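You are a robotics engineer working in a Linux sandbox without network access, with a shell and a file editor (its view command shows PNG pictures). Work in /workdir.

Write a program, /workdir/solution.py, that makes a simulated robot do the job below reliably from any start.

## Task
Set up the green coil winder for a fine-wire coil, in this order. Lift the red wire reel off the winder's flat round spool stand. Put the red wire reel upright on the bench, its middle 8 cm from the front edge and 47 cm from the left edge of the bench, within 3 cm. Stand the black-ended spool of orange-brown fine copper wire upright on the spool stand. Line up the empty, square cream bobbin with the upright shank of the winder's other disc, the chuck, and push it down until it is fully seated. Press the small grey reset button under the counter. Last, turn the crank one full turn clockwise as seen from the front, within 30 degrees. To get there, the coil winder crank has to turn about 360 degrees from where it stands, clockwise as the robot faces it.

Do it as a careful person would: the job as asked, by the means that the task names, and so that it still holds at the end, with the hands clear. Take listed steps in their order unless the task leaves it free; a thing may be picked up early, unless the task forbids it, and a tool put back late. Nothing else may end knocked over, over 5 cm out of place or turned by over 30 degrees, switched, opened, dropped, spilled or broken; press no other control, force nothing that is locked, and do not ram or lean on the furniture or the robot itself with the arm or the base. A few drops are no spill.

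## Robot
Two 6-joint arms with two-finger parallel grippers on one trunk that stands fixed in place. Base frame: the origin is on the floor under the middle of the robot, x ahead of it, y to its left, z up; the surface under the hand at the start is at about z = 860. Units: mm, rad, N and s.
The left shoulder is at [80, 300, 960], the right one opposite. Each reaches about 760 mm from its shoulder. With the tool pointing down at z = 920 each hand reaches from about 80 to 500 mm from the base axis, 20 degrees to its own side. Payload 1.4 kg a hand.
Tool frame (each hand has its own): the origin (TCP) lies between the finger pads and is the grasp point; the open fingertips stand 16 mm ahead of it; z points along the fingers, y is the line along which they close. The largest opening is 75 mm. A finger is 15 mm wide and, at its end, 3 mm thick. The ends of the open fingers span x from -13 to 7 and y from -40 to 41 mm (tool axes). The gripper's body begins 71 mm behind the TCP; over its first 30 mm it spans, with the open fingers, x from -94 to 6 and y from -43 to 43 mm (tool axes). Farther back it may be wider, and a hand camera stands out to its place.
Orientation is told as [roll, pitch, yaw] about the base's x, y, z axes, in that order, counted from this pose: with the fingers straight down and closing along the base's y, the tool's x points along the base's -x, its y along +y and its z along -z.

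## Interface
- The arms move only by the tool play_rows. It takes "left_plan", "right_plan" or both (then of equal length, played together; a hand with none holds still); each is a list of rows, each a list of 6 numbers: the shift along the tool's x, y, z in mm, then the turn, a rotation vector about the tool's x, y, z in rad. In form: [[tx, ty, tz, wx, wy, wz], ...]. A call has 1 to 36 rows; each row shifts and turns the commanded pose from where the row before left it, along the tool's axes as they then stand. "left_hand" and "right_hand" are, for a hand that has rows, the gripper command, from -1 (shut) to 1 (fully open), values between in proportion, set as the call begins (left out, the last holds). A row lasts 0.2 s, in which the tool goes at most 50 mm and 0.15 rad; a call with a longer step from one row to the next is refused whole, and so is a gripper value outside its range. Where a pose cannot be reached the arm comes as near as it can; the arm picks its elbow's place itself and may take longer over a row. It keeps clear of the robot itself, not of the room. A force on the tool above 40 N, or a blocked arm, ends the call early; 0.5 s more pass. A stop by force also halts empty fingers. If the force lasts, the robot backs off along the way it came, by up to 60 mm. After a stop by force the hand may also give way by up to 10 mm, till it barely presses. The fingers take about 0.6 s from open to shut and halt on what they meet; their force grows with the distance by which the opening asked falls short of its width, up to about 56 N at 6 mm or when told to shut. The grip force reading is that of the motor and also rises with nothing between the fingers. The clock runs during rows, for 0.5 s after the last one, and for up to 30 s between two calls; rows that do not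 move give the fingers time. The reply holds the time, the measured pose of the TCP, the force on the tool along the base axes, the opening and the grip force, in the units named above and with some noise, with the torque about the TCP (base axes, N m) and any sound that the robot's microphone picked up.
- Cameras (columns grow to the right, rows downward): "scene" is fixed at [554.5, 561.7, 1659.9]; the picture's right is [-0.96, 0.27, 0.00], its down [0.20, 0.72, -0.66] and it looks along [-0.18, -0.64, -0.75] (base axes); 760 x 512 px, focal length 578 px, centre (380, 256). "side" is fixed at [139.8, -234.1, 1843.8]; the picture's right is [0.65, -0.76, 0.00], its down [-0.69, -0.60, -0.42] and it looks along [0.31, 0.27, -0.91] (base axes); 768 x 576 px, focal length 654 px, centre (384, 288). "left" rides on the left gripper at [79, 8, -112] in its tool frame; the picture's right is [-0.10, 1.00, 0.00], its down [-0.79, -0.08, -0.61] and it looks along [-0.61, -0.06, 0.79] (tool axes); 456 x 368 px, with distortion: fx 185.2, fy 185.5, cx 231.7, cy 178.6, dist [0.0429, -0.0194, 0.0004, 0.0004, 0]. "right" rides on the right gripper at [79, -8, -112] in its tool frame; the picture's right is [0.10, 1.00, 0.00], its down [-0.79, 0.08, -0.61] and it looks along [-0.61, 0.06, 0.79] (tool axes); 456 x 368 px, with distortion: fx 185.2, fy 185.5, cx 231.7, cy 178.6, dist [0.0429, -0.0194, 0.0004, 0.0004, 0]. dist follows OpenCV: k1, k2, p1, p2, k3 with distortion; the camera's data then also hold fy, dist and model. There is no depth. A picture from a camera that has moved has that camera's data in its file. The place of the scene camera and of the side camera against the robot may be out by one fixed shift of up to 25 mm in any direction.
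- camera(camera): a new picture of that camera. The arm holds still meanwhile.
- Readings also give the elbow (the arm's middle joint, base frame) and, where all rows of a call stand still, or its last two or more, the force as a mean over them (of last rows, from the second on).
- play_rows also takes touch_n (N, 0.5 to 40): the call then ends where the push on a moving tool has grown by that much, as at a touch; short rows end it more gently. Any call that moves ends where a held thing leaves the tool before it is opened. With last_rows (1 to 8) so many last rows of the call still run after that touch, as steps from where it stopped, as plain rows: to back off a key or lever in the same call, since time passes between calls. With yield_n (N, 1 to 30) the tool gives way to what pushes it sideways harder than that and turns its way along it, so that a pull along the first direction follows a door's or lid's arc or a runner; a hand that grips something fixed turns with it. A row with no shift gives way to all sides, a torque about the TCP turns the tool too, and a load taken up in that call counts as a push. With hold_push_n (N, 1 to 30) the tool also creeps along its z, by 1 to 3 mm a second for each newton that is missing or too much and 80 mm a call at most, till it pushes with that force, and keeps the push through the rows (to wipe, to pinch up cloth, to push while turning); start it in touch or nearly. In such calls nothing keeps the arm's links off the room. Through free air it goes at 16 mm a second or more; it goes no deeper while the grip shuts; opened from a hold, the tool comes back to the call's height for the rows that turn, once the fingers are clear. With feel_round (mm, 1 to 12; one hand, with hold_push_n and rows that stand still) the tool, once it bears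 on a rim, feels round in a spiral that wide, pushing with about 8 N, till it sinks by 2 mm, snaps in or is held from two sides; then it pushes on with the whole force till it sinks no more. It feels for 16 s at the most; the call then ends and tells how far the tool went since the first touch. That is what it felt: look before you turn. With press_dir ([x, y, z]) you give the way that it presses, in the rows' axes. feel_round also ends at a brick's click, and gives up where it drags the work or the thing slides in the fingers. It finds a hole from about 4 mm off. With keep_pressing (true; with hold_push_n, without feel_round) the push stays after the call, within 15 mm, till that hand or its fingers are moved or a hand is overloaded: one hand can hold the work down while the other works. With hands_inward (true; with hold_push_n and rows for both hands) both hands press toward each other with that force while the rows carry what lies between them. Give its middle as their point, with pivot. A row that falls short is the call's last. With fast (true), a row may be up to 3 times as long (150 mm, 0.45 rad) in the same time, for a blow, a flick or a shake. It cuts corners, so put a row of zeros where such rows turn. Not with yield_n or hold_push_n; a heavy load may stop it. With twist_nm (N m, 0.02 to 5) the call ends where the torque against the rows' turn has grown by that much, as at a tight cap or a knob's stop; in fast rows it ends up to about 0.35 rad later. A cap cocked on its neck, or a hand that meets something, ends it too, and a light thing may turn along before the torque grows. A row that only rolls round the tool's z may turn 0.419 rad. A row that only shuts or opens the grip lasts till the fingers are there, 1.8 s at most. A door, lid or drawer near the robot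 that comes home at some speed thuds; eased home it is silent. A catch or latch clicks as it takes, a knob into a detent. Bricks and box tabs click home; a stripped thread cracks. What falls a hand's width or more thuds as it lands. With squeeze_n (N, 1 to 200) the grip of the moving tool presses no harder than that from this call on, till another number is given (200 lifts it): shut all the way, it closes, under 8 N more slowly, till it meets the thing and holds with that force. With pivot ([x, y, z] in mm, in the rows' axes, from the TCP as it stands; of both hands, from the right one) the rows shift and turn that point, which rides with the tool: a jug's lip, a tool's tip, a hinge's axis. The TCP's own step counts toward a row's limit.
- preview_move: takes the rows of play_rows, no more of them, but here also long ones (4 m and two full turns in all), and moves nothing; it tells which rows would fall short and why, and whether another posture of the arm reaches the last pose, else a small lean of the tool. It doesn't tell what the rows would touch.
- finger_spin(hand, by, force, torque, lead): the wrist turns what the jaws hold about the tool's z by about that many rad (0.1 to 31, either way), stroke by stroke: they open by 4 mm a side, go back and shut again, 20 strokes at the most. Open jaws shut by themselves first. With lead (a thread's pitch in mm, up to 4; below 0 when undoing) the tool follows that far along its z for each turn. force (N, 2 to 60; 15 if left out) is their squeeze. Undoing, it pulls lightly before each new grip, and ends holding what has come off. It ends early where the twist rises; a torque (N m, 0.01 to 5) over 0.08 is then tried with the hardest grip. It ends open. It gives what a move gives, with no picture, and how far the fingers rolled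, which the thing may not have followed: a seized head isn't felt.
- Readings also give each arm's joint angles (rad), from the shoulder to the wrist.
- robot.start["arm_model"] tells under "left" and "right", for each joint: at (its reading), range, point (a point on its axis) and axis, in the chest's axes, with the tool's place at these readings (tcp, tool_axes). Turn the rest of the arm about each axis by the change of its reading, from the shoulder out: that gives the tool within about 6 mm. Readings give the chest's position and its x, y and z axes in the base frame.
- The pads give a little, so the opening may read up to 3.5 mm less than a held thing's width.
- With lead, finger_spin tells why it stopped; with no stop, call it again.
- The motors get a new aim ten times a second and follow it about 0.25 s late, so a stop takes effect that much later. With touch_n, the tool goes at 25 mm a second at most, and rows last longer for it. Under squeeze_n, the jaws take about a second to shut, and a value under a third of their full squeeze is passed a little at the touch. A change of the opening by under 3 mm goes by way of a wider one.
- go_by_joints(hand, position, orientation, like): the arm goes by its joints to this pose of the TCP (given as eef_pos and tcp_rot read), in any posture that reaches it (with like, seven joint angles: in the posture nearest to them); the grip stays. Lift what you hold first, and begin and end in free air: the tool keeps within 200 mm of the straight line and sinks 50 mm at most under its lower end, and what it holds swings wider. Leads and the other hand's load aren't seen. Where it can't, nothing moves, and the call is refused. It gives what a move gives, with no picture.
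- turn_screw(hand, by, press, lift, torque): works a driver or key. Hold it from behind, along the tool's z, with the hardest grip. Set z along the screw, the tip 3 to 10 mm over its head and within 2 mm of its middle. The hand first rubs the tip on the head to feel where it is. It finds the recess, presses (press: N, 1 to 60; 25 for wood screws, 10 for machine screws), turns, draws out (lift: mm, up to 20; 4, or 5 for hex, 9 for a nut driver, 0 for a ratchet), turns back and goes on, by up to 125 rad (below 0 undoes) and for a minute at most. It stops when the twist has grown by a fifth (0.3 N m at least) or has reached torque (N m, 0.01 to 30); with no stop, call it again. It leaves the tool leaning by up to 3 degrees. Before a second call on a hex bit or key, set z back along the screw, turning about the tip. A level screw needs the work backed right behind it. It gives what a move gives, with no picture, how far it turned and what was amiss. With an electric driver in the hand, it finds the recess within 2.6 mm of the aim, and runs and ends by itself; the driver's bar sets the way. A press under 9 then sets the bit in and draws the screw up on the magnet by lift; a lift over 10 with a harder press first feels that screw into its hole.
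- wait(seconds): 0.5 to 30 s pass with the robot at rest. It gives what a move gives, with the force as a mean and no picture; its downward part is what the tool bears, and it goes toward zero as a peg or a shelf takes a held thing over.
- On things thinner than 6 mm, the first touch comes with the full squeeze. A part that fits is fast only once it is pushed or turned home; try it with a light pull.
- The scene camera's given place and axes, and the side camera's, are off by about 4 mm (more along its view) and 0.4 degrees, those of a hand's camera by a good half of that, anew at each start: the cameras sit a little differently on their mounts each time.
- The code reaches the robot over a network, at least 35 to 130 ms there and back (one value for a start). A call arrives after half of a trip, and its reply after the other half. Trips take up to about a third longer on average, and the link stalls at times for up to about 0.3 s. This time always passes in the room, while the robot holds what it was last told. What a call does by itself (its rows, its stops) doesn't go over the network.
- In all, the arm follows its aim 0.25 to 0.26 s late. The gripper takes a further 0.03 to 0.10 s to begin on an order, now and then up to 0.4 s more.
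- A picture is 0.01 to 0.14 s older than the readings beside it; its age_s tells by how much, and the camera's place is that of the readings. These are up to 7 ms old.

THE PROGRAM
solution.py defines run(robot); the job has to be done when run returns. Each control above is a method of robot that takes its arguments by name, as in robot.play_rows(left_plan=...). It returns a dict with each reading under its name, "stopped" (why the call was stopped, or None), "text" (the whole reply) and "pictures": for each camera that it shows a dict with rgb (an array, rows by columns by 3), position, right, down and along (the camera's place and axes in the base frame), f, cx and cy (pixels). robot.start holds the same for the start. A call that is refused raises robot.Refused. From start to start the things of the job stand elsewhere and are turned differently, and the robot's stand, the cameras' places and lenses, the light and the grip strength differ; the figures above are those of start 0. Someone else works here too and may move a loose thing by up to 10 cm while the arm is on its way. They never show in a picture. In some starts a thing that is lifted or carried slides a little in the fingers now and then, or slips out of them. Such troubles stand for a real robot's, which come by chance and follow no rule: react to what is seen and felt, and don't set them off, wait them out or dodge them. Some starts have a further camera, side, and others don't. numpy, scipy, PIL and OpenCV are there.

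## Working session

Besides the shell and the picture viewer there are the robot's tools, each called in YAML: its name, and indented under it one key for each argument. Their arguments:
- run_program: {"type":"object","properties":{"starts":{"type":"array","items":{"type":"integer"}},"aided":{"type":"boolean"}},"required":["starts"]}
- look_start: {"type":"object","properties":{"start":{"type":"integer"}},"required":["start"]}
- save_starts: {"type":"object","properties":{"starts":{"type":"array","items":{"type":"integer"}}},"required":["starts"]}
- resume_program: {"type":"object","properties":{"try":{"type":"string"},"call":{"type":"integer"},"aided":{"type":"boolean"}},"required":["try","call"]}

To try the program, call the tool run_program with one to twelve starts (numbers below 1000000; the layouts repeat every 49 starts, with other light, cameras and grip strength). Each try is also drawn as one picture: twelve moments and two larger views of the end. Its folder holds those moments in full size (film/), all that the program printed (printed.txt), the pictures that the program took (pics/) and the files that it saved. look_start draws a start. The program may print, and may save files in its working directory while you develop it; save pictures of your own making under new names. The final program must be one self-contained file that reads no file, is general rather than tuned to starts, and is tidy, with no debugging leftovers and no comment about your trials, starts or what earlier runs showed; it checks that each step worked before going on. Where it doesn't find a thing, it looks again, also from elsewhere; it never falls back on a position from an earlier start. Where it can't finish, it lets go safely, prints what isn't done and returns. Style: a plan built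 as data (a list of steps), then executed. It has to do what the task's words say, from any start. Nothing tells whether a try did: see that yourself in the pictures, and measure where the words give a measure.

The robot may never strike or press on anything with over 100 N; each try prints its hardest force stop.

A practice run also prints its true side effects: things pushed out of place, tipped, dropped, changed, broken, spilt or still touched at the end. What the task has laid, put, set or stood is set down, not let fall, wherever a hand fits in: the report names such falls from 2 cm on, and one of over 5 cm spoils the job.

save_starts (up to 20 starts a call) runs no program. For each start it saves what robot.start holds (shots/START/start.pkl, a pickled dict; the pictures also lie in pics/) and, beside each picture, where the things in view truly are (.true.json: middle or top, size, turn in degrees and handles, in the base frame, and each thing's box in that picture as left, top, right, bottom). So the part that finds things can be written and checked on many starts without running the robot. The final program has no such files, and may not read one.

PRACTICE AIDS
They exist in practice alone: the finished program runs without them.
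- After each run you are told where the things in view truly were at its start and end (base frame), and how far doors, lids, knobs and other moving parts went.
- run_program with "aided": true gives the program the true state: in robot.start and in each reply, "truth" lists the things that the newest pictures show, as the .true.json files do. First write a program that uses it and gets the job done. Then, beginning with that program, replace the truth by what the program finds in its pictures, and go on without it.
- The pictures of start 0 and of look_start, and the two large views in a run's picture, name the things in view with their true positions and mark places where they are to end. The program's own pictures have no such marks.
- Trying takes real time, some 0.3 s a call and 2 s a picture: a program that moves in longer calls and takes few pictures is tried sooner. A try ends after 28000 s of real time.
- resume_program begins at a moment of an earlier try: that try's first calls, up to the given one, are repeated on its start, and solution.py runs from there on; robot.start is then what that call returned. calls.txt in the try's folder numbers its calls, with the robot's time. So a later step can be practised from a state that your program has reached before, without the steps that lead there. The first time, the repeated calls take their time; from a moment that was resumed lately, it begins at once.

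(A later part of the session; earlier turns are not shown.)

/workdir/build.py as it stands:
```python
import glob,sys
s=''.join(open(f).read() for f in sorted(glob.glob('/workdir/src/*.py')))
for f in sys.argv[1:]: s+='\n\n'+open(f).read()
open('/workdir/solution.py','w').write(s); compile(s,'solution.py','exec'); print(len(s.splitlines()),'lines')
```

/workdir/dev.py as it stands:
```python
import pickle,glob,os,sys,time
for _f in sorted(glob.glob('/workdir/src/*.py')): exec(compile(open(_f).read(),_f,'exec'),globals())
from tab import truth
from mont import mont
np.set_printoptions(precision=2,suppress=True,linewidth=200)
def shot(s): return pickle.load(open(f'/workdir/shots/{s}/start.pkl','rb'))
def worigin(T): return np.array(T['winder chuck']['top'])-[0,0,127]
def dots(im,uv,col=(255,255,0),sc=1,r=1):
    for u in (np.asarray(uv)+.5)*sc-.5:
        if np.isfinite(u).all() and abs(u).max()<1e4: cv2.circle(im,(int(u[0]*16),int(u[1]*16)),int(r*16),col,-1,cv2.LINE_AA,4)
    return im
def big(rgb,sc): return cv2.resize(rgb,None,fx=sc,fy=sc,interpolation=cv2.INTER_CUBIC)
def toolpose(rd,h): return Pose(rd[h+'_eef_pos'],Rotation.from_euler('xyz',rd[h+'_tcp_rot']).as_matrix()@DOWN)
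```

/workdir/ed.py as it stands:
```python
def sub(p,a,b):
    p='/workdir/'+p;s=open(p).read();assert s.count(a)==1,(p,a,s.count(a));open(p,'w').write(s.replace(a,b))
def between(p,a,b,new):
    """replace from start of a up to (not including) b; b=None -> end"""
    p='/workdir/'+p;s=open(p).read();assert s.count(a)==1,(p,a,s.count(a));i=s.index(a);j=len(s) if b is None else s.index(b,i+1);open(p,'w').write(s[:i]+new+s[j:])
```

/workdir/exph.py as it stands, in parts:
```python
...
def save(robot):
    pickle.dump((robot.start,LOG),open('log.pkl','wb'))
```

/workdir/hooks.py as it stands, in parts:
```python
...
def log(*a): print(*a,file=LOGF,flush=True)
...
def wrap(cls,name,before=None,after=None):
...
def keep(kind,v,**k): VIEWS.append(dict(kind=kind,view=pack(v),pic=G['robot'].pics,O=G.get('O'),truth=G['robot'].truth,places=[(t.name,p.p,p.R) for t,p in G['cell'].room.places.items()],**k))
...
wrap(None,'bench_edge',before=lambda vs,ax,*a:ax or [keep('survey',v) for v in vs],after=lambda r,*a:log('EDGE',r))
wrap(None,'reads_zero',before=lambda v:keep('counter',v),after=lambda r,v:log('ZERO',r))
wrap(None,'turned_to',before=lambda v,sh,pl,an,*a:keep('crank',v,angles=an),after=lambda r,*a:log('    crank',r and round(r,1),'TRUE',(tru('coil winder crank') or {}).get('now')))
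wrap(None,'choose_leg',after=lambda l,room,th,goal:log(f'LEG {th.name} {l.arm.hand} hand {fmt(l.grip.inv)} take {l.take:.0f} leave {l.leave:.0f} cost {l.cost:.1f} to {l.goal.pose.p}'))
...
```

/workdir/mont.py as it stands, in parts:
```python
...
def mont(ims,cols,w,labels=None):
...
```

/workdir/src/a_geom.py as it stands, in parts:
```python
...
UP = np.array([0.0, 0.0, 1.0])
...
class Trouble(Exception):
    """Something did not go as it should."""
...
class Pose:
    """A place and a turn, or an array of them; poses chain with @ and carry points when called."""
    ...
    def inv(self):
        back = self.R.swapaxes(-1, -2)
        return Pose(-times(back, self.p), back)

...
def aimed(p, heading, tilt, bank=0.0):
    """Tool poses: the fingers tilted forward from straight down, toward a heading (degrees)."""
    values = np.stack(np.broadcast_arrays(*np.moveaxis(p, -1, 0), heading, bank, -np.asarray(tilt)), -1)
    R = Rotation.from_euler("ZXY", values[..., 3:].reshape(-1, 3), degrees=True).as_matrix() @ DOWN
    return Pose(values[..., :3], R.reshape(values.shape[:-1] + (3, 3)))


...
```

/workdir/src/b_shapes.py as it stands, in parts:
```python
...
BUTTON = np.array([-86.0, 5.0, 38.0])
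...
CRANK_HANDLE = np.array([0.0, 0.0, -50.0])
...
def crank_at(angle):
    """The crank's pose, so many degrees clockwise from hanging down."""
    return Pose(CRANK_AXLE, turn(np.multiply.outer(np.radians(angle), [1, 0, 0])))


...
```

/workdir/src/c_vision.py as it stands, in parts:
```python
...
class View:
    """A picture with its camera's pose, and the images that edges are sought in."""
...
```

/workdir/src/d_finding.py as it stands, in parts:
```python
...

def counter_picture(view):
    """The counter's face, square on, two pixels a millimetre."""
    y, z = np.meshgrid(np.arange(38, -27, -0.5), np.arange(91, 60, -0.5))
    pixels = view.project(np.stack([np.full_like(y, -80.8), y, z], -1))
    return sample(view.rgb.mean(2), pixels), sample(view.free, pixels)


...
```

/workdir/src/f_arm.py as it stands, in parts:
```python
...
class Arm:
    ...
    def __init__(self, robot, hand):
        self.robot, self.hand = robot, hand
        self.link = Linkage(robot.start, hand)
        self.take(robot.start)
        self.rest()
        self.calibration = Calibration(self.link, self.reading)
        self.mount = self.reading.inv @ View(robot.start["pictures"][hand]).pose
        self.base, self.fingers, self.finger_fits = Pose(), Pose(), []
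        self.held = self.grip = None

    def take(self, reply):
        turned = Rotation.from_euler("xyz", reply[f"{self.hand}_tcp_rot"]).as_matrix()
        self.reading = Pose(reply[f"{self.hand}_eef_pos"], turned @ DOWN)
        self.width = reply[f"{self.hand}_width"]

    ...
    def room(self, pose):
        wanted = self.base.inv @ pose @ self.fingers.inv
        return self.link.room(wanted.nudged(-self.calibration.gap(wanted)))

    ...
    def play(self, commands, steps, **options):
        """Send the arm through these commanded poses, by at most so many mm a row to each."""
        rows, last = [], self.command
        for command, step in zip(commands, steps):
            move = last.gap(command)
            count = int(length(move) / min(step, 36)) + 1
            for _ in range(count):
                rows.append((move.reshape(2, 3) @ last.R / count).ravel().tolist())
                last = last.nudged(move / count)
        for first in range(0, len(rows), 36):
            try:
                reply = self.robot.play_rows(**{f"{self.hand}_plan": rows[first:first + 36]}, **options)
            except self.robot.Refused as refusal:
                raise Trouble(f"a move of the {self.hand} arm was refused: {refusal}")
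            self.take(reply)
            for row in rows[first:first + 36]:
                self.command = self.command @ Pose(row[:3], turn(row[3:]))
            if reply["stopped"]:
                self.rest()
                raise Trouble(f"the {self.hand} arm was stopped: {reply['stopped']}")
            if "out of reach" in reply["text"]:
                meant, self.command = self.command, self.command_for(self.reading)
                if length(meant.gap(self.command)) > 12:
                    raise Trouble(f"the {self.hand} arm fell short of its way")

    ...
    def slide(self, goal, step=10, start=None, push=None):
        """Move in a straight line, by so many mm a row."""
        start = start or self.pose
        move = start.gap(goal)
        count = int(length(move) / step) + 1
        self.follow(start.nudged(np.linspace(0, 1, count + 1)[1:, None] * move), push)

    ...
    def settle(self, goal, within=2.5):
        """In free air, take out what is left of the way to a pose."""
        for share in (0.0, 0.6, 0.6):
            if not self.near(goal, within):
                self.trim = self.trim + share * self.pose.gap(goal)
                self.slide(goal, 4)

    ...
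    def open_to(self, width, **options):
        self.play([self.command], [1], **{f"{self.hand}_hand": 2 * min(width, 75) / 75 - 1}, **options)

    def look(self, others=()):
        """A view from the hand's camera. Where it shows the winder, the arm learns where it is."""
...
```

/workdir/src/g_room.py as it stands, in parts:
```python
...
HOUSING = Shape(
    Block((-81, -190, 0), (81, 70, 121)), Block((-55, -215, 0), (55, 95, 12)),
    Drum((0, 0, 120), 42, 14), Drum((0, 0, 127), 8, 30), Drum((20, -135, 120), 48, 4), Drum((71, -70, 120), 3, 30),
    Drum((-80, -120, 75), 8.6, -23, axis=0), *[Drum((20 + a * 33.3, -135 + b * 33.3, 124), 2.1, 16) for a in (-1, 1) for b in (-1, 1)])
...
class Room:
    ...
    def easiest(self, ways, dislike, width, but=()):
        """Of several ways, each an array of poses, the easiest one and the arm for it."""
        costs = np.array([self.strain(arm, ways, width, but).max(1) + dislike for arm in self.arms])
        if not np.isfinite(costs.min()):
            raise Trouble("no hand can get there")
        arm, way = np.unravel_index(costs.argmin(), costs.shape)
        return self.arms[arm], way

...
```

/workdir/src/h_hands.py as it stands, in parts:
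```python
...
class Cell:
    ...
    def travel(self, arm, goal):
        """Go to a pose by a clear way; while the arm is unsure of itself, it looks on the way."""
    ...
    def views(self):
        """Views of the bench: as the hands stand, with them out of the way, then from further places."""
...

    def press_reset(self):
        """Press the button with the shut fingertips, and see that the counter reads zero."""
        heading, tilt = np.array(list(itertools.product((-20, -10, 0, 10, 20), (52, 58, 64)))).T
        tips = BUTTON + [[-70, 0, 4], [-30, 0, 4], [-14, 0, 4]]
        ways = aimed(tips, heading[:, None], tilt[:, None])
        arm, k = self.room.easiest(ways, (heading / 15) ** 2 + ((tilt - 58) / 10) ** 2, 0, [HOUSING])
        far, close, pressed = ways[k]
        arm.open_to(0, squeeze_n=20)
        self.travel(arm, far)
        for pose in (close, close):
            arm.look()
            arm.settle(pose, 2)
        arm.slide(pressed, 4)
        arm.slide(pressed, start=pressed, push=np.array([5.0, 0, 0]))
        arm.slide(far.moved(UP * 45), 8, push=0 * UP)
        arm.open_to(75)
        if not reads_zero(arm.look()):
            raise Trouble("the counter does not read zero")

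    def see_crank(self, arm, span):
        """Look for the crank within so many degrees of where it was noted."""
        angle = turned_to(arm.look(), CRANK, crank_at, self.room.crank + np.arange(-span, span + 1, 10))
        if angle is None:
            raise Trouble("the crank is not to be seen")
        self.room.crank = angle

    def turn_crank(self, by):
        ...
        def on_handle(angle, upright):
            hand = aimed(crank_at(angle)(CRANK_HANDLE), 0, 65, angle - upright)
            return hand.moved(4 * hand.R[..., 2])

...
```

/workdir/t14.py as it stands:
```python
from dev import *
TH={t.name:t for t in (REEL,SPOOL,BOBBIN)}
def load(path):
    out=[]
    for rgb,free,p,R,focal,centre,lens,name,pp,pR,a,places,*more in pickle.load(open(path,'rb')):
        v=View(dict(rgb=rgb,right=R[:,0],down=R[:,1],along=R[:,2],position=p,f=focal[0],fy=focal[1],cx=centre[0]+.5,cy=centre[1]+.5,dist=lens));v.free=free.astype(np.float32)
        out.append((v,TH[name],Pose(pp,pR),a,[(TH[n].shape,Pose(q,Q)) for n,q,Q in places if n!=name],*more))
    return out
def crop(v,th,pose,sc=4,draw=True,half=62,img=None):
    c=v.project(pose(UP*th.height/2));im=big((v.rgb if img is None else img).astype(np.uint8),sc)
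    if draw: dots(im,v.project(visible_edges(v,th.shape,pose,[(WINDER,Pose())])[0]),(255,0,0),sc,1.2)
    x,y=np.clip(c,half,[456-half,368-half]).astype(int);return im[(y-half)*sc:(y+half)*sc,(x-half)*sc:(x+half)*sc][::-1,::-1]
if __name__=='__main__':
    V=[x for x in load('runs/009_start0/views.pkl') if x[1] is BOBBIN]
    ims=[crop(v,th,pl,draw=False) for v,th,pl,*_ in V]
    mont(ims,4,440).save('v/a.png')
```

run_program:
  starts: [0,5]
  aided: true

```text
start 0: the program crashed; ended at 226 s after 107 calls; force stops 0; side effects: none; picture: runs/014_start0/film.png
truly, at the start (base frame, mm): insulated wire reel middle [579.0, -107.0, 1001.0], turned 52.0 degrees; fine copper wire spool middle [438.0, 88.0, 885.0], turned 95.0 degrees; winder spool stand top [610.0, -105.0, 984.0], turned -90.0 degrees; coil bobbin middle [586.0, 211.0, 882.0], turned -95.0 degrees; winder chuck top [590.0, 30.0, 987.0], turned -90.0 degrees; coil winder reset button middle [507.0, 35.0, 898.0], slid to -0.0 (shut 0.0, open 3.0); coil winder crank middle [475.0, -90.0, 899.0], turned to -0.0 degrees (shut 0.0, open 360.0); new field coil middle [532.0, -420.0, 876.0], turned -90.0 degrees; winding bench left drawer middle [584.0, -250.0, 743.0], slid to 0.0 (shut 0.0, open 386.0); varnish tin middle [692.0, -420.0, 890.0], turned -90.0 degrees; varnish brush middle [632.0, -530.0, 867.0], turned -170.0 degrees; coil winder spindle middle [590.0, 30.0, 986.0], turned to 0.0 degrees (shut 0.0, open 360.0)
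truly, at the end (base frame, mm): insulated wire reel middle [463.0, -218.0, 877.0], turned 14.0 degrees; fine copper wire spool middle [612.0, -104.0, 1009.0], turned 80.0 degrees; winder spool stand top [610.0, -105.0, 984.0], turned -90.0 degrees; coil bobbin middle [590.0, 30.0, 1009.0], turned -90.0 degrees; winder chuck top [590.0, 30.0, 987.0], turned -89.0 degrees; coil winder reset button middle [507.0, 35.0, 898.0], slid to -0.0 (shut 0.0, open 3.0); coil winder crank middle [475.0, -90.0, 899.0], turned to 0.1 degrees (shut 0.0, open 360.0); coil winder spindle middle [590.0, 30.0, 986.0], turned to 0.6 degrees (shut 0.0, open 360.0); new field coil middle [532.0, -420.0, 876.0], turned -90.0 degrees; winding bench left drawer middle [584.0, -250.0, 743.0], slid to 0.0 (shut 0.0, open 386.0); varnish brush middle [632.0, -530.0, 867.0], turned -170.0 degrees
truly, parts that move: coil winder reset button slides from 0 (shut) to 3 (open) mm: -0 at the start, -0 to 3 on the way, -0 at the end; coil winder crank turns from 0 (shut) to 360 (open) degrees: -0 at the start, -0 to 0.1 on the way, 0.1 at the end; winding bench left drawer slides from 0 (shut) to 386 (open) mm: 0 at the start, 0 to 0 on the way, 0 at the end; coil winder spindle turns from 0 (shut) to 360 (open) degrees: 0 at the start, 0 to 0.6 on the way, 0.6 at the end
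Traceback (most recent call last):
  File "solution.py", line 1520, in run
    try: _run(begin(robot))
         ~~~~^^^^^^^^^^^^^^
  File "solution.py", line 1440, in run
    if not carry_out(cell, step):
           ~~~~~~~~~^^^^^^^^^^^^
  File "solution.py", line 1473, in g
    r=f(*a,**k)
  File "solution.py", line 1429, in carry_out
    step.action(cell, *step.arguments)
    ~~~~~~~~~~~^^^^^^^^^^^^^^^^^^^^^^^
  File "solution.py", line 1343, in turn_crank
    arm, _ = room.easiest(on_handle(circle, upright_for(circle))[None], 0, 40, [CRANK])
             ~~~~~~~~~~~~^^^^^^^^^^^^^^^^^^^^^^^^^^^^^^^^^^^^^^^^^^^^^^^^^^^^^^^^^^^^^^
  File "solution.py", line 938, in easiest
    arm, way = np.unravel_index(costs.argmin(), costs.shape)
    ^^^^^^^^
ValueError: too many values to unpack (expected 2)

start 5: the program crashed; ended at 225 s after 103 calls; force stops 0; side effects: none; picture: runs/014_start5/film.png
truly, at the start (base frame, mm): insulated wire reel middle [613.0, -11.0, 1001.0], turned -76.0 degrees; fine copper wire spool middle [455.0, 145.0, 885.0], turned -89.0 degrees; winder spool stand top [610.0, -5.0, 984.0], turned -90.0 degrees; coil bobbin middle [517.0, 298.0, 882.0], turned 158.0 degrees; winder chuck top [590.0, 130.0, 987.0], turned -90.0 degrees; coil winder reset button middle [507.0, 135.0, 898.0], slid to -0.0 (shut 0.0, open 3.0); coil winder crank middle [475.0, 10.0, 899.0], turned to -0.0 degrees (shut 0.0, open 360.0); new field coil middle [442.0, -320.0, 876.0], turned -90.0 degrees; varnish brush middle [542.0, -430.0, 867.0], turned -170.0 degrees; coil winder spindle middle [590.0, 130.0, 986.0], turned to 0.0 degrees (shut 0.0, open 360.0); varnish tin middle [602.0, -320.0, 890.0], turned -90.0 degrees; winding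 bench left drawer middle [584.0, -150.0, 743.0], slid to 0.0 (shut 0.0, open 386.0)
truly, at the end (base frame, mm): insulated wire reel middle [460.0, -120.0, 877.0], turned -68.0 degrees; fine copper wire spool middle [610.0, -5.0, 1009.0], turned -95.0 degrees; winder spool stand top [610.0, -5.0, 984.0], turned -90.0 degrees; coil bobbin middle [592.0, 129.0, 1009.0], turned 180.0 degrees; winder chuck top [590.0, 130.0, 987.0], turned -90.0 degrees; coil winder reset button middle [507.0, 135.0, 898.0], slid to -0.0 (shut 0.0, open 3.0); coil winder crank middle [475.0, 10.0, 899.0], turned to 0.0 degrees (shut 0.0, open 360.0); coil winder spindle middle [590.0, 130.0, 986.0], turned to 0.1 degrees (shut 0.0, open 360.0); new field coil middle [442.0, -320.0, 876.0], turned -90.0 degrees; varnish brush middle [542.0, -430.0, 867.0], turned -170.0 degrees; varnish tin middle [602.0, -320.0, 890.0], turned -90.0 degrees; winding bench left drawer middle [584.0, -150.0, 743.0], slid to 0.0 (shut 0.0, open 386.0)
truly, parts that move: coil winder reset button slides from 0 (shut) to 3 (open) mm: -0 at the start, -0 to 3 on the way, -0 at the end; coil winder crank turns from 0 (shut) to 360 (open) degrees: -0 at the start, -0 to 0.1 on the way, 0 at the end; coil winder spindle turns from 0 (shut) to 360 (open) degrees: 0 at the start, 0 to 0.6 on the way, 0.1 at the end; winding bench left drawer slides from 0 (shut) to 386 (open) mm: 0 at the start, 0 to 0 on the way, 0 at the end
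Traceback (most recent call last):
  File "solution.py", line 1520, in run
    try: _run(begin(robot))
         ~~~~^^^^^^^^^^^^^^
  File "solution.py", line 1440, in run
    if not carry_out(cell, step):
           ~~~~~~~~~^^^^^^^^^^^^
  File "solution.py", line 1473, in g
    r=f(*a,**k)
  File "solution.py", line 1429, in carry_out
    step.action(cell, *step.arguments)
    ~~~~~~~~~~~^^^^^^^^^^^^^^^^^^^^^^^
  File "solution.py", line 1343, in turn_crank
    arm, _ = room.easiest(on_handle(circle, upright_for(circle))[None], 0, 40, [CRANK])
             ~~~~~~~~~~~~^^^^^^^^^^^^^^^^^^^^^^^^^^^^^^^^^^^^^^^^^^^^^^^^^^^^^^^^^^^^^^
  File "solution.py", line 938, in easiest
    arm, way = np.unravel_index(costs.argmin(), costs.shape)
    ^^^^^^^^
ValueError: too many values to unpack (expected 2)
```

```bash
cd /workdir && python - <<'E'
from ed import *
sub('src/h_hands.py','aimed(crank_at(angle)(CRANK_HANDLE), 0, 65','aimed((crank_at(angle) @ Pose(CRANK_HANDLE)).p, 0, 65')
between('t14.py','def load(','def crop(','''def unpack(t):
    rgb,free,p,R,focal,centre,lens=t
    v=View(dict(rgb=rgb,right=R[:,0],down=R[:,1],along=R[:,2],position=p,f=focal[0],fy=focal[1],cx=centre[0]+.5,cy=centre[1]+.5,dist=lens));v.free=free.astype(np.float32);return v
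def load(pattern,kind):
    for f in sorted(glob.glob(f'/workdir/runs/{pattern}/views.pkl')):
        for d in pickle.load(open(f,'rb')):
            if isinstance(d,dict) and d['kind']==kind: d['run']=f.split('/')[-2];d['v']=unpack(d['view']);yield d
''')
between('t14.py',"if __name__",None,'')
E
cat > lg.sh <<'E'
#!/bin/bash
# short log: lg.sh RUN [regex]
grep -E "${2:-STEP|TROUBLE|LEG|EDGE|seek|track|crank|ZERO|NOTE|CPU}" /workdir/runs/$1/log.txt | sed -E 's/ +/ /g; s/\[ /[/g; s/red wire //; s/fine wire //; s/ t[0-9.]* F/ F/; s/aligned //' | cut -c1-${3:-170}
E
chmod +x lg.sh; ./lg.sh 014_start5; python - <<'E'
from t14 import *
ims=[]
for d in load('014*','counter'):
    a,f=counter_picture(d['v']);ims+= [np.dstack([a,a*(.5+.5*f),a]).astype(np.uint8)]
for s in range(0,16):
    st=shot(s);W=pickle.load(open('wfit.pkl','rb'))
    v=View(st['pictures']['side']);v.pose=Pose(*W[s,'side'][:2]).inv@v.pose;a,f=counter_picture(v);ims.append(np.dstack([a]*3).astype(np.uint8))
mont(ims,6,260).save('v/a.png')
E
```

```text
STEP find the winder, the edges of the bench and the things
EDGE -213.0
EDGE 218.0
seek reel [24.8 -139.9 123.7] yaw 0.0 lean 0.4 TRUE mid [23. -141. 141.] yaw -76.0 tilt 0
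seek spool [-134.1 14.7 0. ] yaw -0.0 lean 0.6 TRUE mid [-135. 15. 25.] yaw -89.0 tilt 0
seek bobbin [-72.1 167.7 0.3] yaw -21.9 lean 0.2 TRUE mid [-73. 168. 22.] yaw 158.0 tilt 0
STEP put the reel on the bench
LEG reel right hand [-0. -0. 26. -0. 65. 0.] take 8 leave 15 cost 0.5 to [-133. -252. 0.]
 track reel sup 0.82 n 100 like 0.79 mid [25. -141. 142.] yaw 0.0 lean 0.8 moved [-0. -1.3 0.8] TRUE mid [23. -141. 141.] yaw -76.0 tilt 0
 track reel sup 0.73 n 107 like 0.71 mid [25.5 -140.8 141.8] yaw 0.0 lean 0.5 moved [0.6 0.4 -0.2] TRUE mid [23. -141. 141.] yaw -76.0 tilt 0
 track reel sup 0.78 n 118 like 0.75 mid [22.1 -142.5 173.1] yaw 7.6 lean 0.7 moved [-0.5 0.3 1. ] TRUE mid [21. -143. 172.] yaw -76.0 tilt 1
LEG reel right hand [0.6 -0.5 23. 0. 63.7 -0.1] take 0 leave 15 cost 0.2 to [-133. -252. 0.]
 track reel sup 0.71 n 106 like 0.70 mid [-93. -253.1 120.1] yaw 23.1 lean 4.3 moved [2.3 0.9 0.4] TRUE mid [-96. -253. 119.] yaw -61.0 tilt 4
 track reel sup 0.68 n 101 like 0.66 mid [-133.6 -253.7 45.7] yaw 15.0 lean 2.5 moved [-0.1 -0.1 -0. ] TRUE mid [-135. -253. 44.] yaw -69.0 tilt 2
 track reel sup 0.73 n 105 like 0.70 mid [-137.3 -252.3 47.1] yaw 15.3 lean 1.0 moved [-2.2 -0.7 -0.6] TRUE mid [-136. -251. 46.] yaw -68.0 tilt 0
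 track reel sup 0.72 n 106 like 0.69 mid [-134.4 -251.2 49.4] yaw 15.4 lean 0.3 moved [-0.3 0.1 -0. ] TRUE mid [-133. -249. 49.] yaw -68.0 tilt 1
 track reel sup 0.61 n 70 like 0.54 mid [-130.2 -251.6 18.9] yaw 15.2 lean 0.1 moved [1.8 0.1 0.5] TRUE mid [-130. -250. 18.] yaw -68.0 tilt 0
 track reel sup 0.80 n 104 like 0.78 mid [-130.7 -251.4 18.3] yaw 15.2 lean 0.3 moved [-1.2 0.1 -1.8] TRUE mid [-130. -250. 17.] yaw -68.0 tilt 0
STEP stand the spool on the spool stand
LEG spool right hand [-0. -0. 37. -0. 65. 0.] take 22 leave 15 cost 0.4 to [20. -135. 124.]
 track spool sup 0.75 n 98 like 0.71 mid [-137.7 15.2 26.2] yaw -0.0 lean 0.6 moved [-3.8 0.5 1.2] TRUE mid [-135. 15. 25.] yaw -89.0 tilt 0
 track spool sup 0.67 n 133 like 0.63 mid [-135.3 14. 26. ] yaw -0.0 lean 2.8 moved [1.5 -1.7 -0.2] TRUE mid [-135. 15. 25.] yaw -89.0 tilt 0
 track spool sup 0.70 n 109 like 0.66 mid [-137.1 12. 55.1] yaw 22.6 lean 3.7 moved [-0.8 1.3 0.7] TRUE mid [-137. 13. 54.] yaw -88.0 tilt 1
LEG spool right hand [-0.7 -0.3 36.7 0. 67.7 -0.5] take 0 leave 15 cost 0.0 to [20. -135. 124.]
 track spool sup 0.83 n 125 like 0.79 mid [16.2 -134.5 184. ] yaw 15.1 lean 0.6 moved [1. 0.5 0.5] TRUE mid [13. -135. 184.] yaw -96.0 tilt 2
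 track spool sup 0.81 n 123 like 0.78 mid [18.6 -136.4 178.3] yaw 15.1 lean 0.4 moved [-0.1 -0. -0. ] TRUE mid [16. -137. 178.] yaw -96.0 tilt 1
 track spool sup 0.82 n 126 like 0.78 mid [18.3 -135.8 178.3] yaw 15.1 lean 0.7 moved [-0.1 0. -0. ] TRUE mid [17. -137. 178.] yaw -96.0 tilt 1
 track spool sup 0.65 n 105 like 0.61 mid [20. -134.8 151.7] yaw 15.3 lean 1.3 moved [-0.6 -0.1 2.6] TRUE mid [18. -136. 149.] yaw -96.0 tilt 0
 track spool sup 0.87 n 116 like 0.83 mid [21.2 -134. 150. ] yaw 15.6 lean 0.1 moved [-0.5 0.1 -2.6] TRUE mid [20. -135. 149.] yaw -95.0 tilt 0
STEP seat the bobbin on the chuck
LEG bobbin left hand [0. -0. 39. -0. 55. 0.] take -22 leave 0 cost 0.3 to [0. 0. 127.]
 track bobbin sup 0.77 n 119 like 0.00 mid [-76.7 170.9 23.8] yaw -21.7 lean 0.6 moved [-4.3 3.2 1. ] TRUE mid [-73. 168. 22.] yaw 158.0 tilt 0
 track bobbin sup 0.81 n 147 like 0.00 mid [-75.9 171.2 22.8] yaw -21.8 lean 0.9 moved [0.9 0.2 -1. ] TRUE mid [-73. 168. 22.] yaw 158.0 tilt 0
 track bobbin sup 0.73 n 130 like 0.00 mid [-75.6 171.1 54.5] yaw -21.8 lean 0.6 moved [0.7 -0.4 -0.6] TRUE mid [-73. 168. 54.] yaw 158.0 tilt 0
LEG bobbin left hand [-1.5 0.2 39.1 -0.1 53.9 0.1] take 0 leave 0 cost 0.0 to [0. 0. 127.]
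 track bobbin sup 0.75 n 129 like 0.00 mid [-24.8 68.6 197.1] yaw 1.2 lean 0.8 moved [-0.4 0.3 -0.2] TRUE mid [-23. 68. 196.] yaw -179.0 tilt 1
 track bobbin sup 0.73 n 134 like 0.00 mid [1. 0.1 189.9] yaw -0.0 lean 1.3 moved [0.1 -0. 0. ] TRUE mid [1. 0. 189.] yaw 180.0 tilt 1
 track bobbin sup 0.76 n 104 like 0.00 mid [3.4 -0.9 150.3] yaw -0.1 lean 0.2 moved [0.1 -0.1 0.2] TRUE mid [2. -1. 149.] yaw 180.0 tilt 0
 track bobbin sup 0.62 n 89 like 0.00 mid [3.2 -1.4 150.6] yaw -0.1 lean 0.0 moved [-1.1 -0.4 -1.3] TRUE mid [2. -1. 149.] yaw 180.0 tilt 0
STEP press the reset button
NOTE heard click
ZERO True
STEP turn the crank one full turn clockwise
CPU 83.42281361
```

View /workdir/v/a.png

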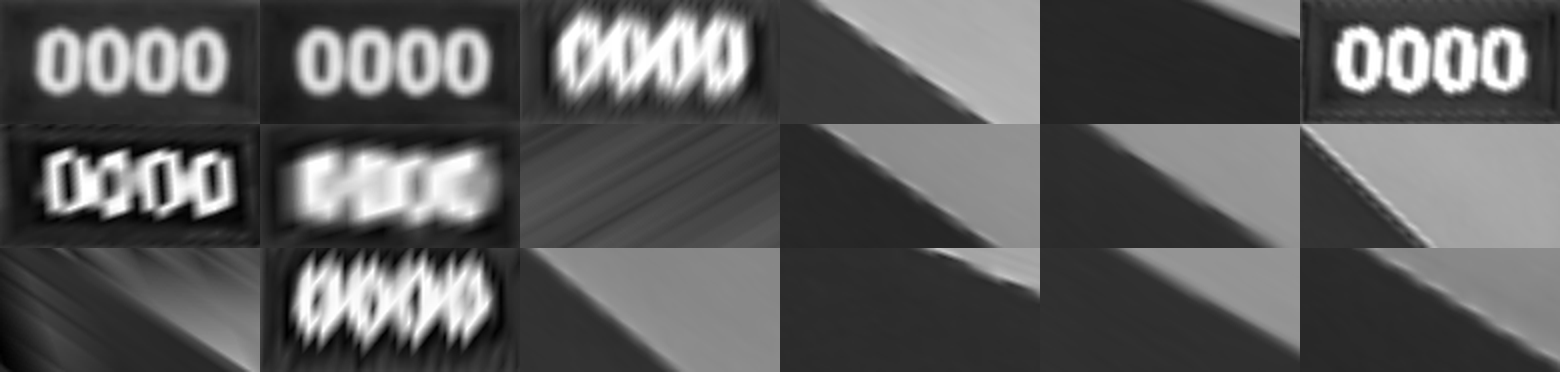

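```bash
cd /workdir && for s in 0 5; do sed -n '/STEP press/,/ZERO/p' runs/014_start$s/log.txt | sed -E 's/ +/ /g; s/\[ /[/g; s/aligned //' | cut -c1-140 | tail -n 11; done; for s in 0 5; do grep -E " go " runs/014_start$s/log.txt | sed -E 's/.*go ([0-9]+) to.*miss \[([^]]*)\].*/\1 \2/' | awk '{printf "%s:%.0f,%.0f,%.0f ", $1,$2,$3,$4}' | sed 's/-0\([, ]\)/0\1/g'; echo; done
```

```text
 l go 12 to [-116. 5. 42. 0. 58. 0.] miss [1.7 -1.1 -0.5] [-0.4 -0.2 0. ] t215.0 F[-3.8 1.9 0.4] w0.0 g6.9 
 l go 1 to [-116. 5. 42. -0. 58. 0.] miss [-1.1 -0.7 -2. ] [0.2 0.4 -0.2] t216.2 F[2.9 -2.9 -1.1] w0.0 g6.4 
 l go 1 to [-116. 5. 42. -0. 58. 0.] miss [-0.3 1.6 -1.3] [0.2 0. 0.1] t217.2 F[1.6 -2. -1.1] w0.0 g6.7 
 l look#33 True fix [-0.1 -1.8 -0.6] [0. 0. 0.] doubt 1.2
NOTE heard click
 l go 5 to [-100. 5. 42. 0. 58. 0.] miss [-3.6 0.9 -1. ] [0.9 0.6 -0.2] t220.0 F[-6.4 3.7 1.3] w0.0 g6.5 
 l go 1 to [-100. 5. 42. -0. 58. 0.] miss [-2.5 2.2 -0.8] [0.8 0.6 0. ] t221.2 F[-9.9 3. 2. ] w0.0 g6.5 
 l go 9 to [-156. 5. 87. -0. 58. 0.] miss [-0. 0.2 -2.6] [0.3 -0. 0. ] t224.0 F[3.1 -2.2 -0.4] w0.0 g6.4 
 l open_to 75 t225.4 F[2.9 -2.8 -1.1] w75.0 g0.2
 l look#34 True fix [0.5 1.2 0.3] [0.1 -0.2 0.3] doubt 1.3
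ZERO True
 l go 11 to [-156. 5. 42. -0. 58. 0.] miss [0.4 1.1 -2. ] [0.1 0.3 -0. ] t212.2 F[-1.2 1.2 1.5] w0.0 g2.2 
 l look#32 True fix [-4.3 3.4 1.7] [0. -0.1 0. ] doubt 1.5
 l go 12 to [-116. 5. 42. 0. 58. 0.] miss [-0.4 0.4 -1.8] [-0.1 0.2 0.1] t216.6 F[-3.3 0.8 -0.1] w0.0 g2.5 
 l look#33 True fix [0.2 -1.3 0. ] [0. -0.1 0. ] doubt 1.2
NOTE heard click
 l go 5 to [-100. 5. 42. -0. 58. 0.] miss [-3.5 0. -1.8] [0.2 0.8 -0. ] t219.5 F[-6.5 1. 1.9] w0.0 g2.4 
 l go 1 to [-100. 5. 42. -0. 58. 0.] miss [-2.9 0.1 -1. ] [0.5 1.1 -0.2] t220.9 F[-7.7 0.8 1.1] w0.0 g2.1 
 l go 9 to [-156. 5. 87. -0. 58. 0.] miss [0.8 0.5 -1.6] [-0. 0.2 0.3] t223.8 F[3.2 -0.7 -0.2] w0.0 g2.4 
 l open_to 75 t225.0 F[2.8 -0.9 -0.1] w74.9 g0.0
 l look#34 True fix [-1.7 0.7 0.4] [0.1 0.1 0. ] doubt 1.3
ZERO True
6:0,-1,-2 8:-1,0,-2 6:-1,0,2 8:0,0,-1 11:1,1,1 6:0,0,-2 4:0,0,-1 5:-2,1,-3 2:2,-1,-2 1:-2,1,-3 1:1,0,5 1:-1,-1,2 6:-5,0,-6 1:-2,-1,2 14:-4,-2,-2 4:-2,0,-2 2:-1,0,-1 5:-2,-1,-3 2:0,0,-1 8:0,0,2 1:1,0,0 1:1,0,0 12:-4,0,-4 15:-1,0,-1 4:-1,0,-1 5:0,0,0 1:0,-1,-4 2:0,1,0 1:1,1,6 6:2,1,6 1:-2,0,0 17:-3,0,1 2:-2,-1,-3 2:-2,-1,-2 1:-2,0,-2 8:0,0,2 1:1,1,0 1:2,0,0 12:2,1,-1 19:2,-1,1 10:-2,1,-1 7:2,2,2 4:1,1,0 5:2,0,1 1:0,-1,0 1:0,0,0 6:0,0,-2 1:0,-1,-1 9:0,1,1 6:1,2,-7 3:0,0,-2 10:1,0,1 1:1,-1,-2 1:1,0,2 12:2,0,-3 11:-2,-2,-1 12:2,-1,0 1:-1,-1,-2 1:0,2,-1 5:-4,1,-1 1:-2,2,-1 9:0,0,-3 
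6:-1,1,0 8:0,0,-1 6:-1,0,0 8:-2,0,-4 14:-2,1,-1 8:-1,0,-2 4:-1,0,-2 5:0,1,-1 1:0,0,-2 1:0,-1,1 6:-4,-1,-9 1:-2,-2,0 9:-3,0,-1 5:-3,-1,-3 3:-3,-2,-4 2:-2,-2,-3 2:-1,1,0 2:1,0,2 1:0,0,1 8:0,0,2 1:0,0,1 1:0,0,1 12:-1,0,0 14:0,2,4 4:-1,-1,0 5:0,-1,0 1:1,-1,2 6:1,1,6 1:-1,-3,-2 16:-3,-2,2 2:-3,-2,3 2:-2,-1,1 1:-1,-1,-2 1:-1,0,-2 1:0,0,1 9:-2,-1,3 1:0,0,0 1:2,1,1 12:-1,0,-3 21:-1,-1,1 7:0,-1,-1 6:2,1,2 4:0,0,-1 5:0,0,0 1:0,0,0 6:0,0,-1 1:0,0,0 9:0,0,1 6:0,0,-1 11:1,0,2 1:3,0,-1 1:1,0,2 12:1,1,-2 11:0,1,-2 12:0,0,-2 5:-4,0,-2 1:-3,0,-1 9:1,0,-2 
```

```bash
cd /workdir && python - <<'E'
from ed import *
between('src/d_finding.py','\n\ndef counter_picture',None,'')
sub('src/f_arm.py','''            self.take(reply)
            for row''','''            self.take(reply)
            self.clicks += str(reply.get("heard")).count("click")
            for row''')
sub('src/f_arm.py','''        self.held = self.grip = None
''','''        self.held = self.grip = None
        self.clicks = 0
''')
between('src/h_hands.py','    def press_reset','    def see_crank','''    def press_reset(self):
        """Press the button with the shut fingertips till it clicks."""
        heading, tilt = np.array(list(itertools.product((-20, -10, 0, 10, 20), (52, 58, 64)))).T
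        ways = aimed(BUTTON + [[-70, 0, 4], [-30, 0, 4], [-14, 0, 4]], heading[:, None], tilt[:, None])
        arm, k = self.room.easiest(ways, (heading / 15) ** 2 + ((tilt - 58) / 10) ** 2, 0, [HOUSING])
        far, close, pressed = ways[k]
        arm.open_to(0, squeeze_n=20)
        self.travel(arm, far)
        arm.look()
        arm.slide(close, 6)
        arm.look()
        arm.settle(close, 2)
        before = arm.clicks
        arm.slide(pressed, 4)
        for force in (3.0, 8.0):
            if arm.clicks == before:
                arm.slide(pressed, start=pressed, push=np.array([force, 0, 0]))
        clicked = arm.clicks > before
        arm.slide(far, 8, push=0 * UP)
        if not clicked:
            raise Trouble("the reset button did not click")

''')
sub('hooks.py',"wrap(None,'reads_zero',before=lambda v:keep('counter',v),after=lambda r,v:log('ZERO',r))\n","")
E
python build.py hooks.py
```

```text
1514 lines
```

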